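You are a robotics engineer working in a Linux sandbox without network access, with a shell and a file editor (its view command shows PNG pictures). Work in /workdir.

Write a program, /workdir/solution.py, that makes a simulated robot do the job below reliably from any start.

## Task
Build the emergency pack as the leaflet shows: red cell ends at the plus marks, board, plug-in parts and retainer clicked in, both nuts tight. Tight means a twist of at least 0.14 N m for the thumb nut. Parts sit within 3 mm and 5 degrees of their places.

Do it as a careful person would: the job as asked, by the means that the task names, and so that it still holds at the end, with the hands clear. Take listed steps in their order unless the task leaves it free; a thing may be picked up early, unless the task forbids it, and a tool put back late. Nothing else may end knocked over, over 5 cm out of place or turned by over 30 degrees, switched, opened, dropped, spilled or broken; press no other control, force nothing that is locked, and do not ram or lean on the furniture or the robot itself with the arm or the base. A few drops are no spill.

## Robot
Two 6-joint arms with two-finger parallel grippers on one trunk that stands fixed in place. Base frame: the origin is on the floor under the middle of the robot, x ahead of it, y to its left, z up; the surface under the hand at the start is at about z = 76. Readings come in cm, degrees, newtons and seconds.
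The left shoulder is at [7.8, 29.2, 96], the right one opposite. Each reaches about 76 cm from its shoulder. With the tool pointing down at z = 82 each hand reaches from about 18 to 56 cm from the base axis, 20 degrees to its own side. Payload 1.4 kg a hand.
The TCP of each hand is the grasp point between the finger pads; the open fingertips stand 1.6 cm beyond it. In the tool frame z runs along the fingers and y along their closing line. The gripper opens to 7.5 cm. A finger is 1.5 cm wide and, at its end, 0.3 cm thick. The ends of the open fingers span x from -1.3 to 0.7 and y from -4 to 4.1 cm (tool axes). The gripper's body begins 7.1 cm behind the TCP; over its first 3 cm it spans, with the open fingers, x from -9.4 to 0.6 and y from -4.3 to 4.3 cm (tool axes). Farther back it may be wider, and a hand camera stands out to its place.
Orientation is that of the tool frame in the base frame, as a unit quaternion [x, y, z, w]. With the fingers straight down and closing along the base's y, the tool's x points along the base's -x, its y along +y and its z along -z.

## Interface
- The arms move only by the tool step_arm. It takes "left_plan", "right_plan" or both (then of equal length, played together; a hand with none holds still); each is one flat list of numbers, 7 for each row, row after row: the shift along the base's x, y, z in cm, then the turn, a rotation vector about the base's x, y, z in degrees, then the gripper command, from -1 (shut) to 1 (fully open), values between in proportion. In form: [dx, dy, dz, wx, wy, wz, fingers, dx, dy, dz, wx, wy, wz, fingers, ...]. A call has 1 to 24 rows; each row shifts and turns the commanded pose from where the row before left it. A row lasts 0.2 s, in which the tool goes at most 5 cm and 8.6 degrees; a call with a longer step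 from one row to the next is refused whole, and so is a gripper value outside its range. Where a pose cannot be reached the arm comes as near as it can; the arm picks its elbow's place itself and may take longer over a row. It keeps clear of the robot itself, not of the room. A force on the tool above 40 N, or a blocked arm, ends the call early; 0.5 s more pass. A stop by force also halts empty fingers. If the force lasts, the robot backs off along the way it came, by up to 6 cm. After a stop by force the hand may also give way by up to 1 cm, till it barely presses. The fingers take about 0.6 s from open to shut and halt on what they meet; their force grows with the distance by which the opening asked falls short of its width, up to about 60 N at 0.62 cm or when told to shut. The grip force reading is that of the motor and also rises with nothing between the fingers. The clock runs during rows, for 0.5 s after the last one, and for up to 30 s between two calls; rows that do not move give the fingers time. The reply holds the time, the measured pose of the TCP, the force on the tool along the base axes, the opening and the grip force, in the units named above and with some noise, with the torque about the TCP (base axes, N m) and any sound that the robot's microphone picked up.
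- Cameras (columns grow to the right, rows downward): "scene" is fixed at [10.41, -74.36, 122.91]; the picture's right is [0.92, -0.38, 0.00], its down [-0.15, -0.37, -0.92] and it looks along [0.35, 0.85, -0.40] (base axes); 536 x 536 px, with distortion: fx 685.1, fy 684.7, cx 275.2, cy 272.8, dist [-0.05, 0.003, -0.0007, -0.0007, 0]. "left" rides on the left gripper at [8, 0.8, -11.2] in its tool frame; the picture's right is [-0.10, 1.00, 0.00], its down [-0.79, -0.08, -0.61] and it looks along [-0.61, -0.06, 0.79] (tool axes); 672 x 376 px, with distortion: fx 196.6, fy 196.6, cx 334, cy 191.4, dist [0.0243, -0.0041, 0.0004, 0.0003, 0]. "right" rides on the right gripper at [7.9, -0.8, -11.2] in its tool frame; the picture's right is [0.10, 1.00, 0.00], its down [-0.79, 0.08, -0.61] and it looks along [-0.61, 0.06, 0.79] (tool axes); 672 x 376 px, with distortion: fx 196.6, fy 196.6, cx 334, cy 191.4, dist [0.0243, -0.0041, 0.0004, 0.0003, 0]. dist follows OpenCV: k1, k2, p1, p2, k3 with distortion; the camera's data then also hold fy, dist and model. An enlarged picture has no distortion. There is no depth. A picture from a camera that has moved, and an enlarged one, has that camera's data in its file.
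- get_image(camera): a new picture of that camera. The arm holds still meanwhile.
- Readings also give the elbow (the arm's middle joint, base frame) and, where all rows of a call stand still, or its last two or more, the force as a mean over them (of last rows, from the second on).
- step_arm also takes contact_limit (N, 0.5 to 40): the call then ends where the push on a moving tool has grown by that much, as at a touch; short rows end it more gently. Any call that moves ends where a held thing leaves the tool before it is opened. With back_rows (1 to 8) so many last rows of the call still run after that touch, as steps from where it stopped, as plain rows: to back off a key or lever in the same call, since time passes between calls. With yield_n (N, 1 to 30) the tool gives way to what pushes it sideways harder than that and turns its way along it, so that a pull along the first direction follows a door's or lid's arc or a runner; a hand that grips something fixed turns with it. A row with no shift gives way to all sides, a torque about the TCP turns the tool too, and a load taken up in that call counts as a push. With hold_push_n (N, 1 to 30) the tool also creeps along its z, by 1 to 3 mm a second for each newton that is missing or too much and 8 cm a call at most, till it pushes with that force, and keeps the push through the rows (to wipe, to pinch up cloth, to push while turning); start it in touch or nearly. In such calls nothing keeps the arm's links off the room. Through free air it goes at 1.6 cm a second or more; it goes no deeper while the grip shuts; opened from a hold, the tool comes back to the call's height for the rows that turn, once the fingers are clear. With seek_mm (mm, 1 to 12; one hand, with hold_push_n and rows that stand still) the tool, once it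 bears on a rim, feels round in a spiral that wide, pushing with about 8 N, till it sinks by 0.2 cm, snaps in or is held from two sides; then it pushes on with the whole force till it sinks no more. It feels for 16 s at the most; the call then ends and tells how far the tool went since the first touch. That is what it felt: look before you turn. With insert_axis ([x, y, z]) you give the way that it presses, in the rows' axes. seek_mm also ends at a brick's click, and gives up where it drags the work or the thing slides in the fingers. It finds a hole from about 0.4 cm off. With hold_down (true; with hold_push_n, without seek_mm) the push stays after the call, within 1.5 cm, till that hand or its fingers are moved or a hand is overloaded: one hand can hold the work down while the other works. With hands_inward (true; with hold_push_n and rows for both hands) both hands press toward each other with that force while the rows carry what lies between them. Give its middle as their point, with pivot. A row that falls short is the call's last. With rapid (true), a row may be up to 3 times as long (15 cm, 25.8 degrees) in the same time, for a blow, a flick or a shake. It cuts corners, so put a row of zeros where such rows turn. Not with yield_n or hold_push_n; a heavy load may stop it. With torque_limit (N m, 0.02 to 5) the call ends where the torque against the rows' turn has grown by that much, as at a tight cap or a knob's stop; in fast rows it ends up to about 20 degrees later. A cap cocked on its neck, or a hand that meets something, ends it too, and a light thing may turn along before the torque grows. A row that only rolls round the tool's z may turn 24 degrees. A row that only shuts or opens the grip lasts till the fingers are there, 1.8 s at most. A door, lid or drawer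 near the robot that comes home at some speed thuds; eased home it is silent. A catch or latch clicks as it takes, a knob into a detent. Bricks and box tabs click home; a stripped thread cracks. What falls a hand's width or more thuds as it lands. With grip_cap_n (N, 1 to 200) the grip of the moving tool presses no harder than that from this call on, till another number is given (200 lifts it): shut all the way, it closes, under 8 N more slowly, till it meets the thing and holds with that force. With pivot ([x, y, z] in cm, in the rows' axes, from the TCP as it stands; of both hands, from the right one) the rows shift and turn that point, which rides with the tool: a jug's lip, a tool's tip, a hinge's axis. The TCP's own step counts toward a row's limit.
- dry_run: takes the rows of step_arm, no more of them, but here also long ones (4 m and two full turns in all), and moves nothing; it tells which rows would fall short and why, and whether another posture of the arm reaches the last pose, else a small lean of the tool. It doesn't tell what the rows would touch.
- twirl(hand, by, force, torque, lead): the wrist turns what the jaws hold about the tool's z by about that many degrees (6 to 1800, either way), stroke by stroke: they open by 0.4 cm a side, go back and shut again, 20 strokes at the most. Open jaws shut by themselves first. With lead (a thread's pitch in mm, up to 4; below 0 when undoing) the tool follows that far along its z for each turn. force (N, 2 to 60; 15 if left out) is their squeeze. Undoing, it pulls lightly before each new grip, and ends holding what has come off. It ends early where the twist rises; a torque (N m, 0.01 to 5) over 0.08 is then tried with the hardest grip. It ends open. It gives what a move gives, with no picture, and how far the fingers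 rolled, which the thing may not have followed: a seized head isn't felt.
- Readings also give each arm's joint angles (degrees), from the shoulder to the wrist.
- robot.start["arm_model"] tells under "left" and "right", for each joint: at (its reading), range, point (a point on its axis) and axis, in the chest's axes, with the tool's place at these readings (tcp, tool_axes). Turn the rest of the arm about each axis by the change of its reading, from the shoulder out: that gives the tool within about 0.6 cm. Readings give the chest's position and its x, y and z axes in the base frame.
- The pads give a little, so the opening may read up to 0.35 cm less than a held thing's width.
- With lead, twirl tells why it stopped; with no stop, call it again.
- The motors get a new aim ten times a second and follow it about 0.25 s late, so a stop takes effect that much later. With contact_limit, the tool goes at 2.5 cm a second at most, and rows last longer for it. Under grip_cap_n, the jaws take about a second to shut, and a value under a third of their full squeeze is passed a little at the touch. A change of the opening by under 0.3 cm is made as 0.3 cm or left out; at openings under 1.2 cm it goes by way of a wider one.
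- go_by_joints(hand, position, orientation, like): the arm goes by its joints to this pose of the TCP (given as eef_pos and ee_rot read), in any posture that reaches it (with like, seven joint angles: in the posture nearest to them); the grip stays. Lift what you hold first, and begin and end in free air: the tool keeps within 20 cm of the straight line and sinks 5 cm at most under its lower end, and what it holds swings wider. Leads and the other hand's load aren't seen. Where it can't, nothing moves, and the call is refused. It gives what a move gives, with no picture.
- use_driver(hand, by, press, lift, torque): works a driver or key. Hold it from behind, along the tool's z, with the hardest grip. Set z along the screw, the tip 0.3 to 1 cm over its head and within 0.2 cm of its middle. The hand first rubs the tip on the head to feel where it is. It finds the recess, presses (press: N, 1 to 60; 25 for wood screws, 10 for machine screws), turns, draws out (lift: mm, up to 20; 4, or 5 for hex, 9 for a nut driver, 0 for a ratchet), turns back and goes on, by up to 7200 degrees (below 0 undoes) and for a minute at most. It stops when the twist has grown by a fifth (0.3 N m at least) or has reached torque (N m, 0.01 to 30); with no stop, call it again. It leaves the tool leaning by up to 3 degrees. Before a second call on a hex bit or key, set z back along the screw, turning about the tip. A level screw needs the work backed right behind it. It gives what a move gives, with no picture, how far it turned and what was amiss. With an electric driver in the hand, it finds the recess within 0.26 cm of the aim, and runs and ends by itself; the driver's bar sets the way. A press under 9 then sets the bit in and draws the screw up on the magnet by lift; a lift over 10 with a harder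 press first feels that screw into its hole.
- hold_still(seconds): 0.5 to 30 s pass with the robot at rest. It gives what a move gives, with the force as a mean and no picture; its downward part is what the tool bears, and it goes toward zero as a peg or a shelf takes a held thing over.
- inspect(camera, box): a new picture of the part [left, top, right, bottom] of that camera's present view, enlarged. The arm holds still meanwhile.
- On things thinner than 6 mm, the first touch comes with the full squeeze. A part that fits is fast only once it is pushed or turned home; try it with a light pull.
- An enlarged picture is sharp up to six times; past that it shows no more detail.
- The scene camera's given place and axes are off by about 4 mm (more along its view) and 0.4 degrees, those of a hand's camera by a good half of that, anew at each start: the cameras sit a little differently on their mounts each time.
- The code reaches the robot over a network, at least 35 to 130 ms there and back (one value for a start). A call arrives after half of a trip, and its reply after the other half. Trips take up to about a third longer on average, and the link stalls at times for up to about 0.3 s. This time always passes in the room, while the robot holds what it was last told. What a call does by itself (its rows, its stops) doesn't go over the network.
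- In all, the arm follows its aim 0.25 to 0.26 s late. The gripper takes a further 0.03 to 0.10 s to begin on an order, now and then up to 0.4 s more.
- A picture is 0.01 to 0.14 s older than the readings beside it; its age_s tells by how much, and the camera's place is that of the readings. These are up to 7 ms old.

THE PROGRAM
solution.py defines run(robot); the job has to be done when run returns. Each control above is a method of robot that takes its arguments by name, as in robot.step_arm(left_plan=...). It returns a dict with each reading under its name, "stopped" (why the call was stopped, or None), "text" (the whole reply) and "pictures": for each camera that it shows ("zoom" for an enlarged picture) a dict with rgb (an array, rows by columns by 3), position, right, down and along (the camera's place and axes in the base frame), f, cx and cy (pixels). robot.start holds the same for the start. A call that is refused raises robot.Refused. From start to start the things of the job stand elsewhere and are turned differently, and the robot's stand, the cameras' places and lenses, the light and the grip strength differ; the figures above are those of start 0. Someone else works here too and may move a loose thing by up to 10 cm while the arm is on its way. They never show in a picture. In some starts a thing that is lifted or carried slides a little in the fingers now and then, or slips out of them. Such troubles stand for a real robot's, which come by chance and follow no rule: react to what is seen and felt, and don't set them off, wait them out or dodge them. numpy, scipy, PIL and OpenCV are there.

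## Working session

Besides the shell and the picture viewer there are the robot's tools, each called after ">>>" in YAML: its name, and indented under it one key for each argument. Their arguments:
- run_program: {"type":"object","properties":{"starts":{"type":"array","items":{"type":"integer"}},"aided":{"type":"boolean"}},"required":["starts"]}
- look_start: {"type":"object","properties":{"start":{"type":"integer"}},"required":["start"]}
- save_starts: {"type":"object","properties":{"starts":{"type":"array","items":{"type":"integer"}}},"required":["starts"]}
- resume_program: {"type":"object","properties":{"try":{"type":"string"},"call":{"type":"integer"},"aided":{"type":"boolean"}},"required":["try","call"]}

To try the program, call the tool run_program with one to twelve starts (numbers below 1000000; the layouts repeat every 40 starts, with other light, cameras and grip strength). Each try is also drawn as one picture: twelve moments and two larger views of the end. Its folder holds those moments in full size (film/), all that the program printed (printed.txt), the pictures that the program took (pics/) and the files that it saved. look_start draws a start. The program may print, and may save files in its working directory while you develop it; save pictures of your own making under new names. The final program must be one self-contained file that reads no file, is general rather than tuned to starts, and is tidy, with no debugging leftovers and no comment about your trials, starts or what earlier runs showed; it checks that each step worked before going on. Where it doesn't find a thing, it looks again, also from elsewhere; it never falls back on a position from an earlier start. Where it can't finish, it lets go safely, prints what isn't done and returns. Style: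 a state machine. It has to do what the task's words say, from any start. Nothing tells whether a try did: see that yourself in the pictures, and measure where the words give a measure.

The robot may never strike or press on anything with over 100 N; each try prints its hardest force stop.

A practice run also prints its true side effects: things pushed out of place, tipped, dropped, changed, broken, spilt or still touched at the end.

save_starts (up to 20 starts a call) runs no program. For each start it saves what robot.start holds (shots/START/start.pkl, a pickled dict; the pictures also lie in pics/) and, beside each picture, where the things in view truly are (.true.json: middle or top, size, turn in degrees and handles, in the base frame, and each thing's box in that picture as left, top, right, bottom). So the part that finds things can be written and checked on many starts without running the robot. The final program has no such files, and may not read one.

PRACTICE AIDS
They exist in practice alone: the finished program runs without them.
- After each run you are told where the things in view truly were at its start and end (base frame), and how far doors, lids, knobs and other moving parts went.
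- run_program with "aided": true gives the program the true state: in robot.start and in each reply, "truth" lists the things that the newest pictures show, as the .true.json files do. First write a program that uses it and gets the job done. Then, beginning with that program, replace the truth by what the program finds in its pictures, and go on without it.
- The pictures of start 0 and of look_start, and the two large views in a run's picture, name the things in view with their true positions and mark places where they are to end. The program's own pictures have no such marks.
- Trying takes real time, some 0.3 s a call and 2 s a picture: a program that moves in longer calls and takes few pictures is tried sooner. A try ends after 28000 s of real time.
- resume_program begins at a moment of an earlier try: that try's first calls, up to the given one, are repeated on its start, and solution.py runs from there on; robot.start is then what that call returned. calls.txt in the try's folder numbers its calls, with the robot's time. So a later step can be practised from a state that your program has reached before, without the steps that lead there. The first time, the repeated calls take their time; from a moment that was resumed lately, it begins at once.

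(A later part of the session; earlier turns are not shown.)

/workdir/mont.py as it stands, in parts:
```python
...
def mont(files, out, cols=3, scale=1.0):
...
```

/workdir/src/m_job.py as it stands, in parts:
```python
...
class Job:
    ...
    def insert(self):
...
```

View /workdir/runs/041_start262/film.png

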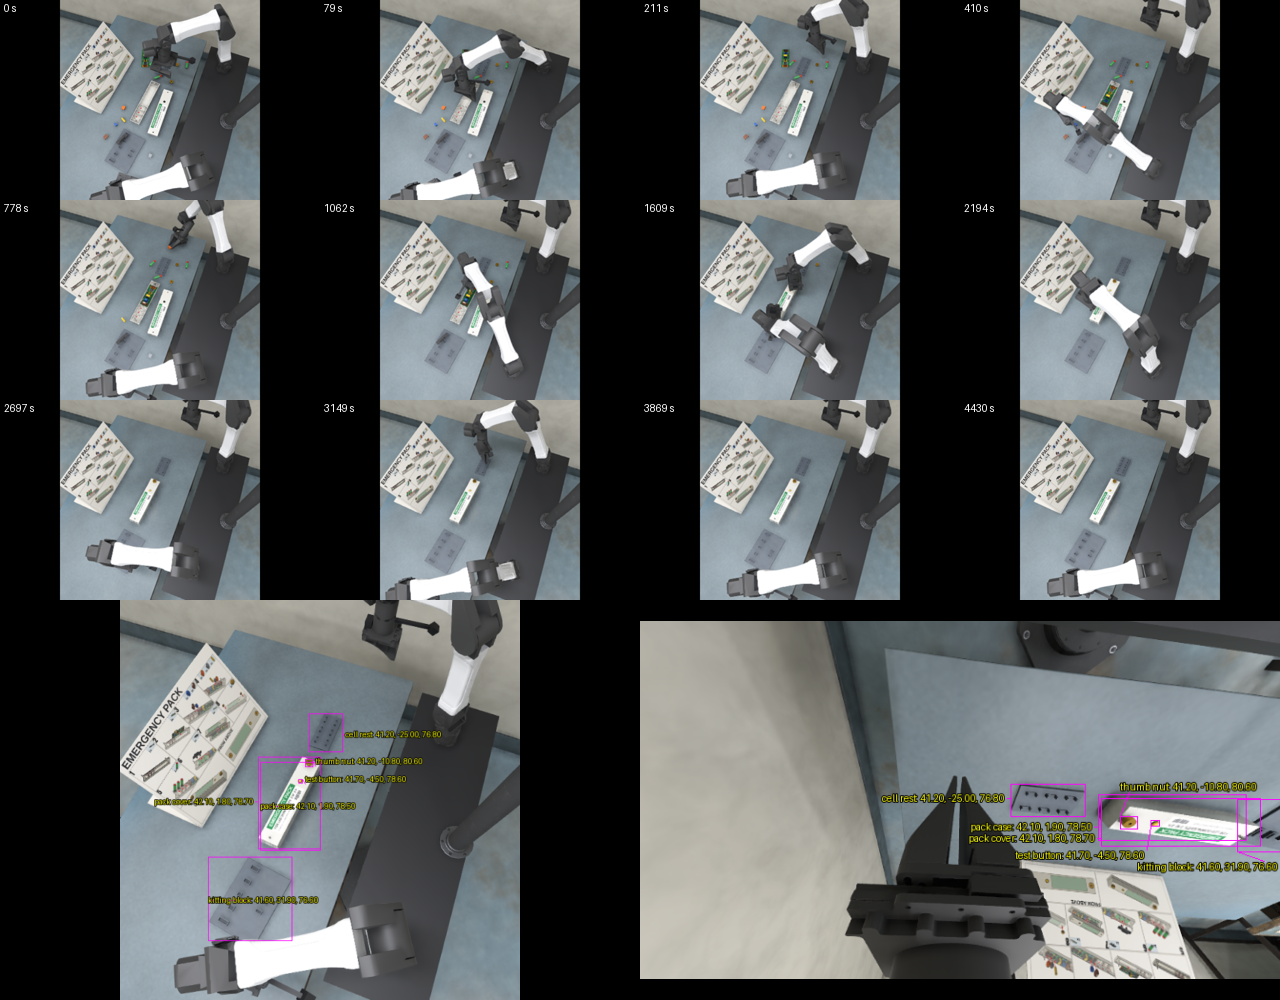

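```bash
cd /workdir && ls runs/041_start262/pics | grep png | wc -l; ls runs/041_start262/pics | grep png | tr '\n' ' ' | cut -c1-6000; echo; awk '{print $4}' runs/041_start262/calls.txt | sort | uniq -c; grep -n -E "twirl|go_by" runs/041_start262/calls.txt | tr '\n' ';' | cut -c1-3000; cat mont.py; cat tmp/pol.py; wc -l src/*
```

```text
1018
000_left.png 000_right.png 000_scene.png 002_zoom.png 008_zoom.png 012_zoom.png 013_zoom.png 014_zoom.png 019_zoom.png 020_zoom.png 021_zoom.png 025_zoom.png 026_zoom.png 028_zoom.png 032_zoom.png 033_zoom.png 034_zoom.png 039_zoom.png 040_zoom.png 041_zoom.png 045_zoom.png 046_zoom.png 047_zoom.png 052_zoom.png 053_zoom.png 054_zoom.png 059_zoom.png 060_zoom.png 061_zoom.png 065_zoom.png 066_zoom.png 067_zoom.png 072_zoom.png 073_zoom.png 074_zoom.png 079_zoom.png 084_zoom.png 090_zoom.png 096_zoom.png 1011_zoom.png 1016_zoom.png 101_zoom.png 1022_zoom.png 1032_zoom.png 1040_zoom.png 1055_zoom.png 1063_zoom.png 106_zoom.png 1073_zoom.png 1080_zoom.png 1093_zoom.png 1097_zoom.png 1109_zoom.png 1116_zoom.png 111_zoom.png 1135_zoom.png 1141_zoom.png 1152_zoom.png 1156_zoom.png 1160_zoom.png 1164_zoom.png 1168_zoom.png 1172_zoom.png 1176_zoom.png 1186_zoom.png 1195_zoom.png 119_zoom.png 1201_zoom.png 1216_zoom.png 1223_zoom.png 1233_zoom.png 1242_zoom.png 1248_zoom.png 124_zoom.png 1272_zoom.png 1280_zoom.png 1290_zoom.png 1297_zoom.png 129_zoom.png 1322_zoom.png 1327_zoom.png 1334_zoom.png 1345_zoom.png 134_zoom.png 1370_zoom.png 1379_zoom.png 1382_zoom.png 138_zoom.png 1392_zoom.png 1395_zoom.png 1401_zoom.png 1413_zoom.png 1424_zoom.png 1435_zoom.png 143_zoom.png 1446_zoom.png 1460_zoom.png 1472_zoom.png 1482_zoom.png 148_zoom.png 1494_zoom.png 1507_zoom.png 1519_zoom.png 1530_zoom.png 1543_zoom.png 1556_zoom.png 1563_zoom.png 1572_zoom.png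 157_zoom.png 1584_zoom.png 1588_zoom.png 1592_zoom.png 1599_zoom.png 1606_zoom.png 1613_zoom.png 1617_zoom.png 1624_zoom.png 1625_zoom.png 1626_zoom.png 162_zoom.png 1630_zoom.png 1631_zoom.png 1632_zoom.png 1636_zoom.png 1637_zoom.png 1638_zoom.png 1648_zoom.png 1649_zoom.png 1650_zoom.png 1654_zoom.png 1655_zoom.png 1656_zoom.png 1660_zoom.png 1661_zoom.png 1662_zoom.png 1666_zoom.png 1667_zoom.png 1668_zoom.png 1672_zoom.png 1673_zoom.png 1674_zoom.png 1678_zoom.png 1682_zoom.png 1687_zoom.png 1694_zoom.png 169_zoom.png 1701_zoom.png 1705_zoom.png 1712_zoom.png 1719_zoom.png 1723_zoom.png 1727_zoom.png 1731_zoom.png 1735_zoom.png 1742_zoom.png 174_zoom.png 1750_zoom.png 1751_zoom.png 1752_zoom.png 1756_zoom.png 1757_zoom.png 1758_zoom.png 1762_zoom.png 1763_zoom.png 1764_zoom.png 1768_zoom.png 1769_zoom.png 1770_zoom.png 1774_zoom.png 1775_zoom.png 1776_zoom.png 1780_zoom.png 1781_zoom.png 1782_zoom.png 1786_zoom.png 1787_zoom.png 1788_zoom.png 1792_zoom.png 1793_zoom.png 1794_zoom.png 1798_zoom.png 1799_zoom.png 1800_zoom.png 1804_zoom.png 1808_zoom.png 1812_zoom.png 1819_zoom.png 1826_zoom.png 182_zoom.png 1830_zoom.png 1834_zoom.png 1838_zoom.png 1842_zoom.png 1849_zoom.png 1850_zoom.png 1851_zoom.png 1855_zoom.png 1856_zoom.png 1857_zoom.png 1861_zoom.png 1862_zoom.png 1863_zoom.png 1867_zoom.png 1868_zoom.png 1869_zoom.png 186_zoom.png 1874_zoom.png 1875_zoom.png 1876_zoom.png 1880_zoom.png 1881_zoom.png 1882_zoom.png 1886_zoom.png 1887_zoom.png 1888_zoom.png 1892_zoom.png 1893_zoom.png 1894_zoom.png 1898_zoom.png 1899_zoom.png 1900_zoom.png 1904_zoom.png 1905_zoom.png 1906_zoom.png 1910_zoom.png 1914_zoom.png 191_zoom.png 1921_zoom.png 1928_zoom.png 1932_zoom.png 1939_zoom.png 1946_zoom.png 1950_zoom.png 1957_zoom.png 195_zoom.png 1961_zoom.png 1965_zoom.png 1972_zoom.png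 1973_zoom.png 1974_zoom.png 1979_zoom.png 1980_zoom.png 1981_zoom.png 1985_zoom.png 1986_zoom.png 1987_zoom.png 1991_zoom.png 1992_zoom.png 1993_zoom.png 1997_zoom.png 1998_zoom.png 1999_zoom.png 2003_zoom.png 2004_zoom.png 2005_zoom.png 2009_zoom.png 200_zoom.png 2010_zoom.png 2011_zoom.png 2015_zoom.png 2016_zoom.png 2017_zoom.png 2021_zoom.png 2022_zoom.png 2023_zoom.png 2027_zoom.png 2031_zoom.png 2035_zoom.png 2042_zoom.png 2049_zoom.png 204_zoom.png 2053_zoom.png 2057_zoom.png 2064_zoom.png 2065_zoom.png 2066_zoom.png 2070_zoom.png 2071_zoom.png 2072_zoom.png 2076_zoom.png 2077_zoom.png 2078_zoom.png 2082_zoom.png 2083_zoom.png 2084_zoom.png 2088_zoom.png 2089_zoom.png 2090_zoom.png 2097_zoom.png 2098_zoom.png 2099_zoom.png 209_zoom.png 2103_zoom.png 2104_zoom.png 2105_zoom.png 2109_zoom.png 2110_zoom.png 2111_zoom.png 2115_zoom.png 2116_zoom.png 2117_zoom.png 2123_zoom.png 2124_zoom.png 2125_zoom.png 2129_zoom.png 2133_zoom.png 2137_zoom.png 213_zoom.png 2144_zoom.png 2151_zoom.png 2155_zoom.png 2159_zoom.png 2163_zoom.png 2167_zoom.png 2171_zoom.png 2178_zoom.png 217_zoom.png 2185_zoom.png 2192_zoom.png 2199_zoom.png 2200_zoom.png 2201_zoom.png 2205_zoom.png 2206_zoom.png 2207_zoom.png 2211_zoom.png 2212_zoom.png 2213_zoom.png 2218_zoom.png 2219_zoom.png 2220_zoom.png 2227_zoom.png 2228_zoom.png 2229_zoom.png 222_zoom.png 2233_zoom.png 2234_zoom.png 2235_zoom.png 2239_zoom.png 2240_zoom.png 2241_zoom.png 2245_zoom.png 2246_zoom.png 2247_zoom.png 2251_zoom.png 2255_zoom.png 2262_zoom.png 2269_zoom.png 226_zoom.png 2273_zoom.png 2280_zoom.png 2287_zoom.png 2291_zoom.png 2298_zoom.png 2305_zoom.png 2309_zoom.png 2313_zoom.png 2318_zoom.png 2325_zoom.png 2326_zoom.png 2327_zoom.png 2331_zoom.png 2332_zoom.png 2333_zoom.png 2337_zoom.png 2338_zoom.png 2339_zoom.png 2343_zoom.png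 2344_zoom.png 2345_zoom.png 2349_zoom.png 234_zoom.png 2350_zoom.png 2351_zoom.png 2358_zoom.png 2359_zoom.png 2360_zoom.png 2364_zoom.png 2365_zoom.png 2366_zoom.png 2370_zoom.png 2371_zoom.png 2372_zoom.png 2376_zoom.png 2377_zoom.png 2378_zoom.png 2382_zoom.png 2386_zoom.png 2390_zoom.png 2397_zoom.png 239_zoom.png 2404_zoom.png 2408_zoom.png 2415_zoom.png 2419_zoom.png 2423_zoom.png 2427_zoom.png 2431_zoom.png 2435_zoom.png 2439_zoom.png 243_zoom.png 2443_zoom.png 2447_zoom.png 2452_zoom.png 2453_zoom.png 2454_zoom.png 2458_zoom.png 2459_zoom.png 2460_zoom.png 2464_zoom.png 2465_zoom.png 2466_zoom.png 2470_zoom.png 2471_zoom.png 2472_zoom.png 2476_zoom.png 2477_zoom.png 2478_zoom.png 247_zoom.png 2482_zoom.png 2483_zoom.png 2484_zoom.png 2488_zoom.png 2489_zoom.png 2490_zoom.png 2494_zoom.png 2495_zoom.png 2496_zoom.png 2500_zoom.png 2501_zoom.png 2502_zoom.png 2506_zoom.png 2507_zoom.png 2508

    778 dry_run
     54 hold_still
   1015 inspect
   2181 step_arm
import sys, cv2, numpy as np
def mont(files, out, cols=3, scale=1.0):
    ims=[cv2.imread(f) if isinstance(f,str) else f for f in files]
    ims=[cv2.resize(i,None,fx=scale,fy=scale,interpolation=cv2.INTER_CUBIC if scale>1 else cv2.INTER_AREA) for i in ims]
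    h=max(i.shape[0] for i in ims); w=max(i.shape[1] for i in ims)
    rows=(len(ims)+cols-1)//cols
    M=np.zeros((rows*h,cols*w,3),np.uint8)
    for k,i in enumerate(ims):
        M[(k//cols)*h:(k//cols)*h+i.shape[0],(k%cols)*w:(k%cols)*w+i.shape[1]]=i
    cv2.imwrite(out,M)
if __name__=='__main__':
    mont(sys.argv[4:],sys.argv[1],int(sys.argv[2]),float(sys.argv[3]))
import glob,sys,cv2,numpy as np
sys.path.insert(0,'/workdir')
from mont import mont
out=[]
for run in sorted(glob.glob(f'runs/{sys.argv[1]}_start*')):
    files=sorted(glob.glob(run+'/pics/*.png'),key=lambda f:int(f.split('/')[-1].split('_')[0]))
    best=None
    for f in files[::-1]:
        im=cv2.imread(f); h,s,v=cv2.split(cv2.cvtColor(im,cv2.COLOR_BGR2HSV))
        red=(((h<4)|(h>174))&(s>150)&(v>70)).astype(np.uint8)
        n,_,st,_=cv2.connectedComponentsWithStats(red)
        if (st[1:,4]>700).sum()>=2: best=f; break
    im=cv2.imread(best); cv2.putText(im,run[-7:]+' '+best.split('/')[-1],(5,22),0,0.7,(0,255,255),2); out.append(im)
mont(out,'tmp/m.png',4,0.6)
   174 src/a_geometry.py
   149 src/b_shapes.py
   136 src/c_models.py
   309 src/d_vision.py
   229 src/e_arm.py
   218 src/f_parts.py
   292 src/g_planning.py
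   115 src/h_calibration.py
   317 src/i_colours.py
   195 src/j_bench.py
   209 src/k_robot.py
   418 src/l_handling.py
   381 src/m_job.py
  3142 total
```

```bash
cd /workdir && cat > tmp/seq.py <<'E'
import sys,glob,cv2
sys.path.insert(0,'/workdir')
from mont import mont
run,a,b=sys.argv[1],int(sys.argv[2]),int(sys.argv[3])
out=[]
for f in sorted(glob.glob(f'runs/{run}/pics/*.png'),key=lambda f:int(f.split('/')[-1].split('_')[0])):
    n=int(f.split('/')[-1].split('_')[0])
    if a<=n<=b:
        im=cv2.imread(f); cv2.putText(im,str(n),(5,30),0,1.0,(0,255,255),2); out.append(im)
mont(out,'tmp/m.png',int(sys.argv[4]),float(sys.argv[5]))
E
python3 tmp/seq.py 041_start262 1320 1626 6 0.4; cat src/m_job.py
```

```text
# ------------------------------------------------------------ state machine

class State(enum.Enum):
    SURVEY = enum.auto()         # look the table over
    CALIBRATE = enum.auto()      # find the arms' errors
    LOCATE = enum.auto()         # find the things whose places are not known
    CHOOSE = enum.auto()         # decide what to move next, and how
    PICK = enum.auto()
    DRAG = enum.auto()           # a thing that lies too far or too near to be picked up
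    CARRY = enum.auto()
    SET_DOWN = enum.auto()       # on the table: out of the way, or for another grip
    STEADY = enum.auto()         # the other hand holds the pack down for a nut
    INSERT = enum.auto()
    PRESS = enum.auto()          # a part that stands in its seat but has not clicked
    THREAD = enum.auto()         # start a nut on its stud
    SCREW = enum.auto()          # one stroke of the wrist
    CHECK = enum.auto()          # look at the part just fitted
    RECOVER = enum.auto()        # get the hands out of a step that failed
    LAY_DOWN = enum.auto()       # a held thing with which there is no way on
    GIVE_UP = enum.auto()        # put down whatever is held
    FINISH = enum.auto()         # take the hands clear
    REPORT = enum.auto()


LEAFLET_STEPS = [["board"], ["selector", "fuse"], ["mains", "lamp", "button"], ["cell 1"], ["cell 2"], ["cell 3"],
                 ["retainer"], ["cover"], ["nut 1"], ["nut 2"]]
SEARCH_ORDER = ["cover", "case", "board", "block", "rest", "cell 1", "cell 2", "cell 3", "nut 1", "nut 2", "selector",
                "button", "mains", "fuse", "retainer", "lamp"]
GOAL_LEAN = {"nut": 2.0, "cover": 30.0, "cell": 30.0}
WINDING_DOWN = {State.GIVE_UP: State.FINISH, State.FINISH: State.REPORT, State.REPORT: None}

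MOST_TROUBLES, MOST_FUMBLES, MOST_MOVES, MOST_DEAD_ENDS, MOST_STROKES = 40, 4, 90, 5, 45


class Job:
    """The state machine: each state is a method, which gives the next state."""

    def __init__(self, robot):
        self.worker = Fitter(robot)
        self.bench = self.worker.bench
        self.state = State.SURVEY
        self.views = []              # pictures of the table as it is now
        self.searches = 0            # rounds of the present search
        self.thing = self.plan = self.arm = self.place = None
        self.regrip = False          # whether the held thing has to be put down
        self.tried_grips = []        # tool poses of the picks since the last part was fitted
        self.attempts = 0            # at the present seat
        self.fumbles = 0             # troubles since the last pick
        self.twists, self.strokes = [], 0        # at the present nut
        self.troubles, self.moves, self.dead_ends = [], 0, 0

    def step(self):
        """Run the present state. A reckoning that breaks down on a poor picture counts like any other trouble."""
        try:
            self.state = getattr(self, self.state.name.lower())()
        except Exception as trouble:
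            self.troubles.append(str(trouble))
            self.fumbles += 1
            self.regrip = self.regrip or isinstance(trouble, BadGrip)
            way_on = State.RECOVER if len(self.troubles) < MOST_TROUBLES else State.GIVE_UP
            self.state = WINDING_DOWN.get(self.state, way_on)

    def survey(self):
        for arm in self.worker.arms:
            self.worker.seat_camera(arm)
        for scatter in (0, 1, 1):
            self.views += self.worker.survey(scatter)
            if self.worker.find_marks(self.views) and self.bench.map_out(top_view(self.views, TABLE_Z)):
                return State.CALIBRATE
        self.troubles.append("the case, the cover or the leaflet was not found")
        return State.FINISH

    def calibrate(self):
        shown, calibration = {}, self.worker.calibration
        for arm in reversed(self.worker.arms):
            shown.update(self.worker.calibrate(arm))
        for view in dict.fromkeys([view for view, _ in calibration.sightings] + self.views):
            self.worker.sight_marks(view)
        for view in self.views:
            view.camera = calibration.camera(view.posture)
        self.bench.leaflet_doubt = 0.7
        if not self.bench.map_out(top_view(self.views, TABLE_Z)):
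            self.views = []
            return State.SURVEY
        for name in MARKS:
            if not shown.get(name):
                self.bench.things[name].lose()
        self.worker.calibrated = True
        return State.LOCATE

    def locate(self):
        """One round of the search: near where a thing was, else all over the table, at last also on other things."""
        lost = sorted(self.bench.lost(), key=lambda thing: SEARCH_ORDER.index(thing.name))
        if not lost or self.searches == 4:
            for thing in lost:
                thing.missing = True
            self.views, self.searches = [], 0
            return State.CHOOSE
        self.searches += 1
        if self.searches > 1:
            self.views = self.views[-30:] + self.worker.survey(1.0)
        tops = self.bench.top_views(self.views) if self.views else None
        for thing in lost:
            if thing.pose is None and thing.last is not None and self.searches < 4:
                self.worker.search_near(thing)
            if thing.pose is None and tops:
                self.worker.search(thing, tops, self.searches > 2)
        return State.LOCATE

    def choose(self):
        if self.bench.lost():
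            return State.LOCATE
        steps = [[self.bench.things[name] for name in step] for step in LEAFLET_STEPS]
        step = next((step for step in steps if not all(thing.done for thing in step)), None)
        if step is None:
            return State.FINISH
        self.moves += 1
        if self.moves > MOST_MOVES or self.dead_ends > MOST_DEAD_ENDS:
            return State.GIVE_UP
        case, pending = self.bench.case, [thing for thing in step if not thing.done]
        self.arm = next((arm for arm in self.worker.arms if arm.load is not None), None)
        if case.missing:
            return self.dead_end([case])
        if self.arm is not None and self.fumbles > MOST_FUMBLES:
            return State.LAY_DOWN
        if case.in_hand is None:
            self.bench.level_case()
        if self.arm is None and self.bench.adopt(pending[0]):
            return State.CHOOSE
        if pending[0].fitted and work_cost(case.pose[None], 0.5)[0] < NEVER and self.arm is None:
            self.thing, self.arm = pending[0], self.nut_arm(pending[0], case.pose)
            return State.STEADY
        blocked = []
        for self.plan in self.plans(pending):
            self.thing = self.plan.thing
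            if self.arm is None and self.plan.far() and self.dead_ends < 3:
                return State.DRAG
            if self.arm is None and self.untried(self.plan.picks()):
                return State.PICK
            if self.arm is not None and self.arm.load is self.thing and self.plan.destinations(self.arm):
                return State.CARRY
            blocked.append(self.plan)
        if self.arm is None and blocked and blocked[0].to_go.min() < NEVER:
            self.plan, self.thing = blocked[0], blocked[0].thing
            return State.DRAG
        return self.dead_end(pending)

    def dead_end(self, things):
        """Forget what is known of some things with which there is no way on, and look for them anew."""
        self.troubles.append(f"there is no way to go on with the {things[0].name}")
        self.dead_ends += 1
        self.tried_grips = self.tried_grips if self.dead_ends % 2 else []
        for thing in things:
            if thing.pose is not None and not thing.held:
                thing.lose()
        for thing in self.bench.things.values():
            thing.missing = False
        return State.CHOOSE if self.arm is None else State.LAY_DOWN

    def nut_arm(self, nut, site):
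        return self.worker.arms[int(nut.home[1, 3] < site[1, 3])]

    def plans(self, parts):
        """Plans for the next move, the most useful first."""
        bench, case = self.bench, self.bench.case
        loose, site = bench.loose(), case.pose
        if case.in_hand is not None or work_cost(case.pose[None], 0.5)[0] >= NEVER:
            site = find_workplace(case, bench.ground(bench.family(case) + loose), loose)
            if site is None:
                return
            parts = [case]
        in_the_way = [thing for thing in loose if distance_from_case(site[None], thing)[0] < CASE_ROOM]
        if parts == [case] and in_the_way:
            parts = []
            yield from (self.plan_for(thing, None, site) for thing in in_the_way if self.arm is None)
        for part in parts:
            if self.arm is None:
                self.swap_twins(part, loose, site)
            if not part.missing and (self.arm is None or self.arm.load is part and not self.regrip):
                yield self.plan_for(part, part, site)
        if self.arm is not None:
            yield self.plan_for(self.arm.load, None, site)
            return
        for thing in bench.neighbours([part for part in parts or in_the_way if not part.missing], loose):
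            yield self.plan_for(thing, None, site)

    def plan_for(self, thing, part, site):
        """A plan to bring a thing where this part belongs, or with no part out of the way of the case's site."""
        bench, arms = self.bench, self.worker.arms
        reserved = None if thing is bench.case else apply(site, rectangle(-15.5, 15.5, -4.4, 4.4, 0))
        plan = Plan(thing, bench.assembly(thing), arms, bench.ground(bench.family(thing), reserved))
        if part is bench.case:
            plan.aim_at([site], 45.0, arms)
        elif part is not None:
            name = part.kind.name
            plan.aim_at([pose(CELL_DROP * (name == "cell") * Z) @ part.home @ turn for turn in part.kind.turns],
                        GOAL_LEAN.get(name, 20.0), [self.nut_arm(part, site)] if name == "nut" else arms)
        return plan

    def swap_twins(self, part, loose, site):
        """Of the loose things of a part's kind, let the handiest one stand for it."""
        twins = [thing for thing in loose if thing.kind is part.kind]
        if twins and twins != [part]:
            part.swap(min(twins, key=lambda twin: min(
                (cost for cost, *_ in self.untried(self.plan_for(twin, part, site).picks())), default=NEVER)))

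    def untried(self, picks):
        """The best few of some picks that are unlike each other and unlike those tried before."""
        chosen = []
        for pick in picks[:400]:
            earlier = self.tried_grips + [(arm, tool) for _, arm, tool, _ in chosen]
            if len(chosen) < 5 and not any(arm is pick[1] and alike(tool, pick[2], 0.8, 9) for arm, tool in earlier):
                chosen.append(pick)
        return chosen

    def grasp_of(self, tool):
        return inv(self.thing.kind.squared(self.thing.pose)) @ tool

    def pick(self):
        for _, self.arm, tool, width in self.untried(self.plan.picks()):
            self.tried_grips.append((self.arm, tool))
            if self.worker.pick(self.arm, self.thing, self.grasp_of(tool), width):
                self.attempts = self.fumbles = 0
                return State.CARRY
        return State.DRAG

    def drag(self):
        thing, shift = self.thing, self.plan.handy_shift()
        small = thing.kind.radius < SMALL
        ways = [] if shift is None else self.plan.rakes(shift) if small else self.plan.drags(self.bench.ground(), shift)
        for _, arm, tool, width in self.untried(ways):
            self.tried_grips.append((arm, tool))
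            if (self.worker.rake(arm, thing, tool, shift) if small
                    else self.worker.drag(arm, thing, self.grasp_of(tool), width, shift)):
                self.tried_grips = []
                break
        self.arm = None
        return self.dead_end([self.thing])

    def carry(self):
        arm, thing = self.arm, self.thing
        for _, place, final in self.plan.destinations(arm)[:12]:
            if final and thing.host is not None:
                if self.worker.reach_seat(arm, place):
                    self.place = pose(rotation=(inv(thing.home) @ place)[:3, :3])
                    return State.STEADY if thing.kind.name == "nut" and not self.worker.together else State.INSERT
                continue
            if self.worker.together:
                self.worker.draw_back(self.worker.other(arm))
            if self.worker.hover(arm, place @ inv(thing.in_hand), 2.0):
                self.place = place
                return State.SET_DOWN
        raise BadGrip(f"there is no way to take the {thing.name} on")

    def set_down(self):
        self.worker.set_down(self.arm, self.place)
        self.regrip = False
        return State.CHOOSE

    def steady(self):
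        self.worker.steady(self.worker.other(self.arm), self.thing)
        return State.SCREW if self.thing.fitted else State.INSERT

    def insert(self):
        arm, thing = self.arm, self.thing
        offsets = feelers(thing.kind)
        if self.attempts == len(offsets):
            raise BadGrip(f"the {thing.name} does not go in")
        self.attempts, clicks = self.attempts + 1, arm.clicks
        left = self.worker.enter(arm, offsets[self.attempts - 1] @ self.place)
        thing.fast = arm.clicks > clicks and thing.kind.name in CLICKING
        if thing.kind.name == "nut":
            return State.THREAD
        if left > SEATED and not thing.fast:
            self.worker.rise(arm, OVERVIEW.get(thing.kind.name, 3.0) - left)
            return State.CARRY
        self.leave_in_seat()
        self.worker.rise(arm, 3.0)
        return State.CHECK

    def leave_in_seat(self):
        self.worker.let_go(self.arm)
        self.thing.seat, self.thing.fitted = self.thing.seat @ self.place, True
        self.attempts, self.dead_ends, self.tried_grips = 0, 0, []

    def check(self):
        thing = self.thing
        T = self.worker.find_in_seat(self.arm, thing)
        off = NEVER if T is None else np.linalg.norm(apply(T, thing.kind.centre) - thing.middle)
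        if thing.kind.name == "nut":
            thing.fast = T is None or off < SEATED
        elif not thing.fast and (off > SEATED or thing.kind.turn_between(T, thing.pose) > 4.5):
            thing.unfit()
            raise Trouble(f"the {thing.name} is not in its seat")
        return State.PRESS if thing.kind.name in CLICKING and not thing.fast and self.attempts < 2 else State.CHOOSE

    def press(self):
        self.attempts, clicks = self.attempts + 1, [arm.clicks for arm in self.worker.arms]
        self.arm = self.worker.press(self.thing)
        self.thing.fast = clicks != [arm.clicks for arm in self.worker.arms]
        return State.CHECK

    def thread(self):
        self.twists, self.strokes, caught = [], 0, True
        try:
            caught = self.worker.start_thread(self.arm, self.thing)
        finally:
            if caught:
                self.leave_in_seat()
        if not caught:
            self.worker.rise(self.arm, 2.0)
        return State.SCREW if caught else State.CARRY

    def screw(self):
        self.strokes += 1
        if self.strokes > MOST_STROKES:
            self.troubles.append(f"the {self.thing.name} does not get tight")
            return State.GIVE_UP
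        self.thing.fast = self.worker.stroke(self.arm, self.thing, self.twists)
        if not self.thing.fast:
            return State.SCREW
        for arm in (self.arm, self.worker.other(self.arm)):
            self.worker.draw_back(arm)
        return State.CHECK

    def recover(self):
        for arm in self.worker.arms:
            arm.rest()
            if arm.load is not None and arm.opening < arm.load_width - 0.4:
                arm.load.lose(arm.pose[:3, 3])
                arm.load, self.regrip = None, False
            if arm.load is None and arm.grip < SHUT < arm.opening:
                arm.fingers(min(arm.opening + 0.7, FULL_OPENING))
            self.worker.draw_back(arm)
        return State.CHOOSE if self.worker.calibrated else State.SURVEY

    def lay_down(self):
        arm, thing = self.arm, self.arm.load
        with contextlib.suppress(Trouble):
            places = self.plan_for(thing, None, np.eye(4)).destinations(arm)[:12]
            any(self.worker.hover(arm, place @ inv(thing.in_hand), 2.0) for _, place, _ in places)
        with contextlib.suppress(Trouble):
            arm.descend(shifted(arm.pose, (TABLE_Z - arm.pose[2, 3]) * Z))
        self.worker.let_go(arm)
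        thing.lose()
        self.worker.rise(arm, 3.0)
        self.regrip = False
        return State.CHOOSE

    def give_up(self):
        for self.arm in self.worker.arms:
            if self.arm.load is not None:
                with contextlib.suppress(Trouble):
                    self.lay_down()
        return State.FINISH

    def finish(self):
        for move in (self.worker.draw_back, self.worker.park):
            for arm in self.worker.arms:
                with contextlib.suppress(Trouble):
                    move(arm)
        return State.REPORT

    def report(self):
        parts = [self.bench.things[name] for step in LEAFLET_STEPS for name in step]
        undone = [part.name for part in parts if not part.done]
        unheard = [part.name for part in parts if part.done and part.kind.name in CLICKING and not part.fast]
        if undone:
            print(f"Not done: {', '.join(undone)}. The last trouble: {(self.troubles or ['too many moves'])[-1]}.")
        if unheard:
            print(f"Pressed into the seat, but not heard to click: {', '.join(unheard)}.")
        if not undone and not unheard:
            print("The pack is built.")


def run(robot):
    job = Job(robot)
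    while job.state is not None:
        job.step()
```

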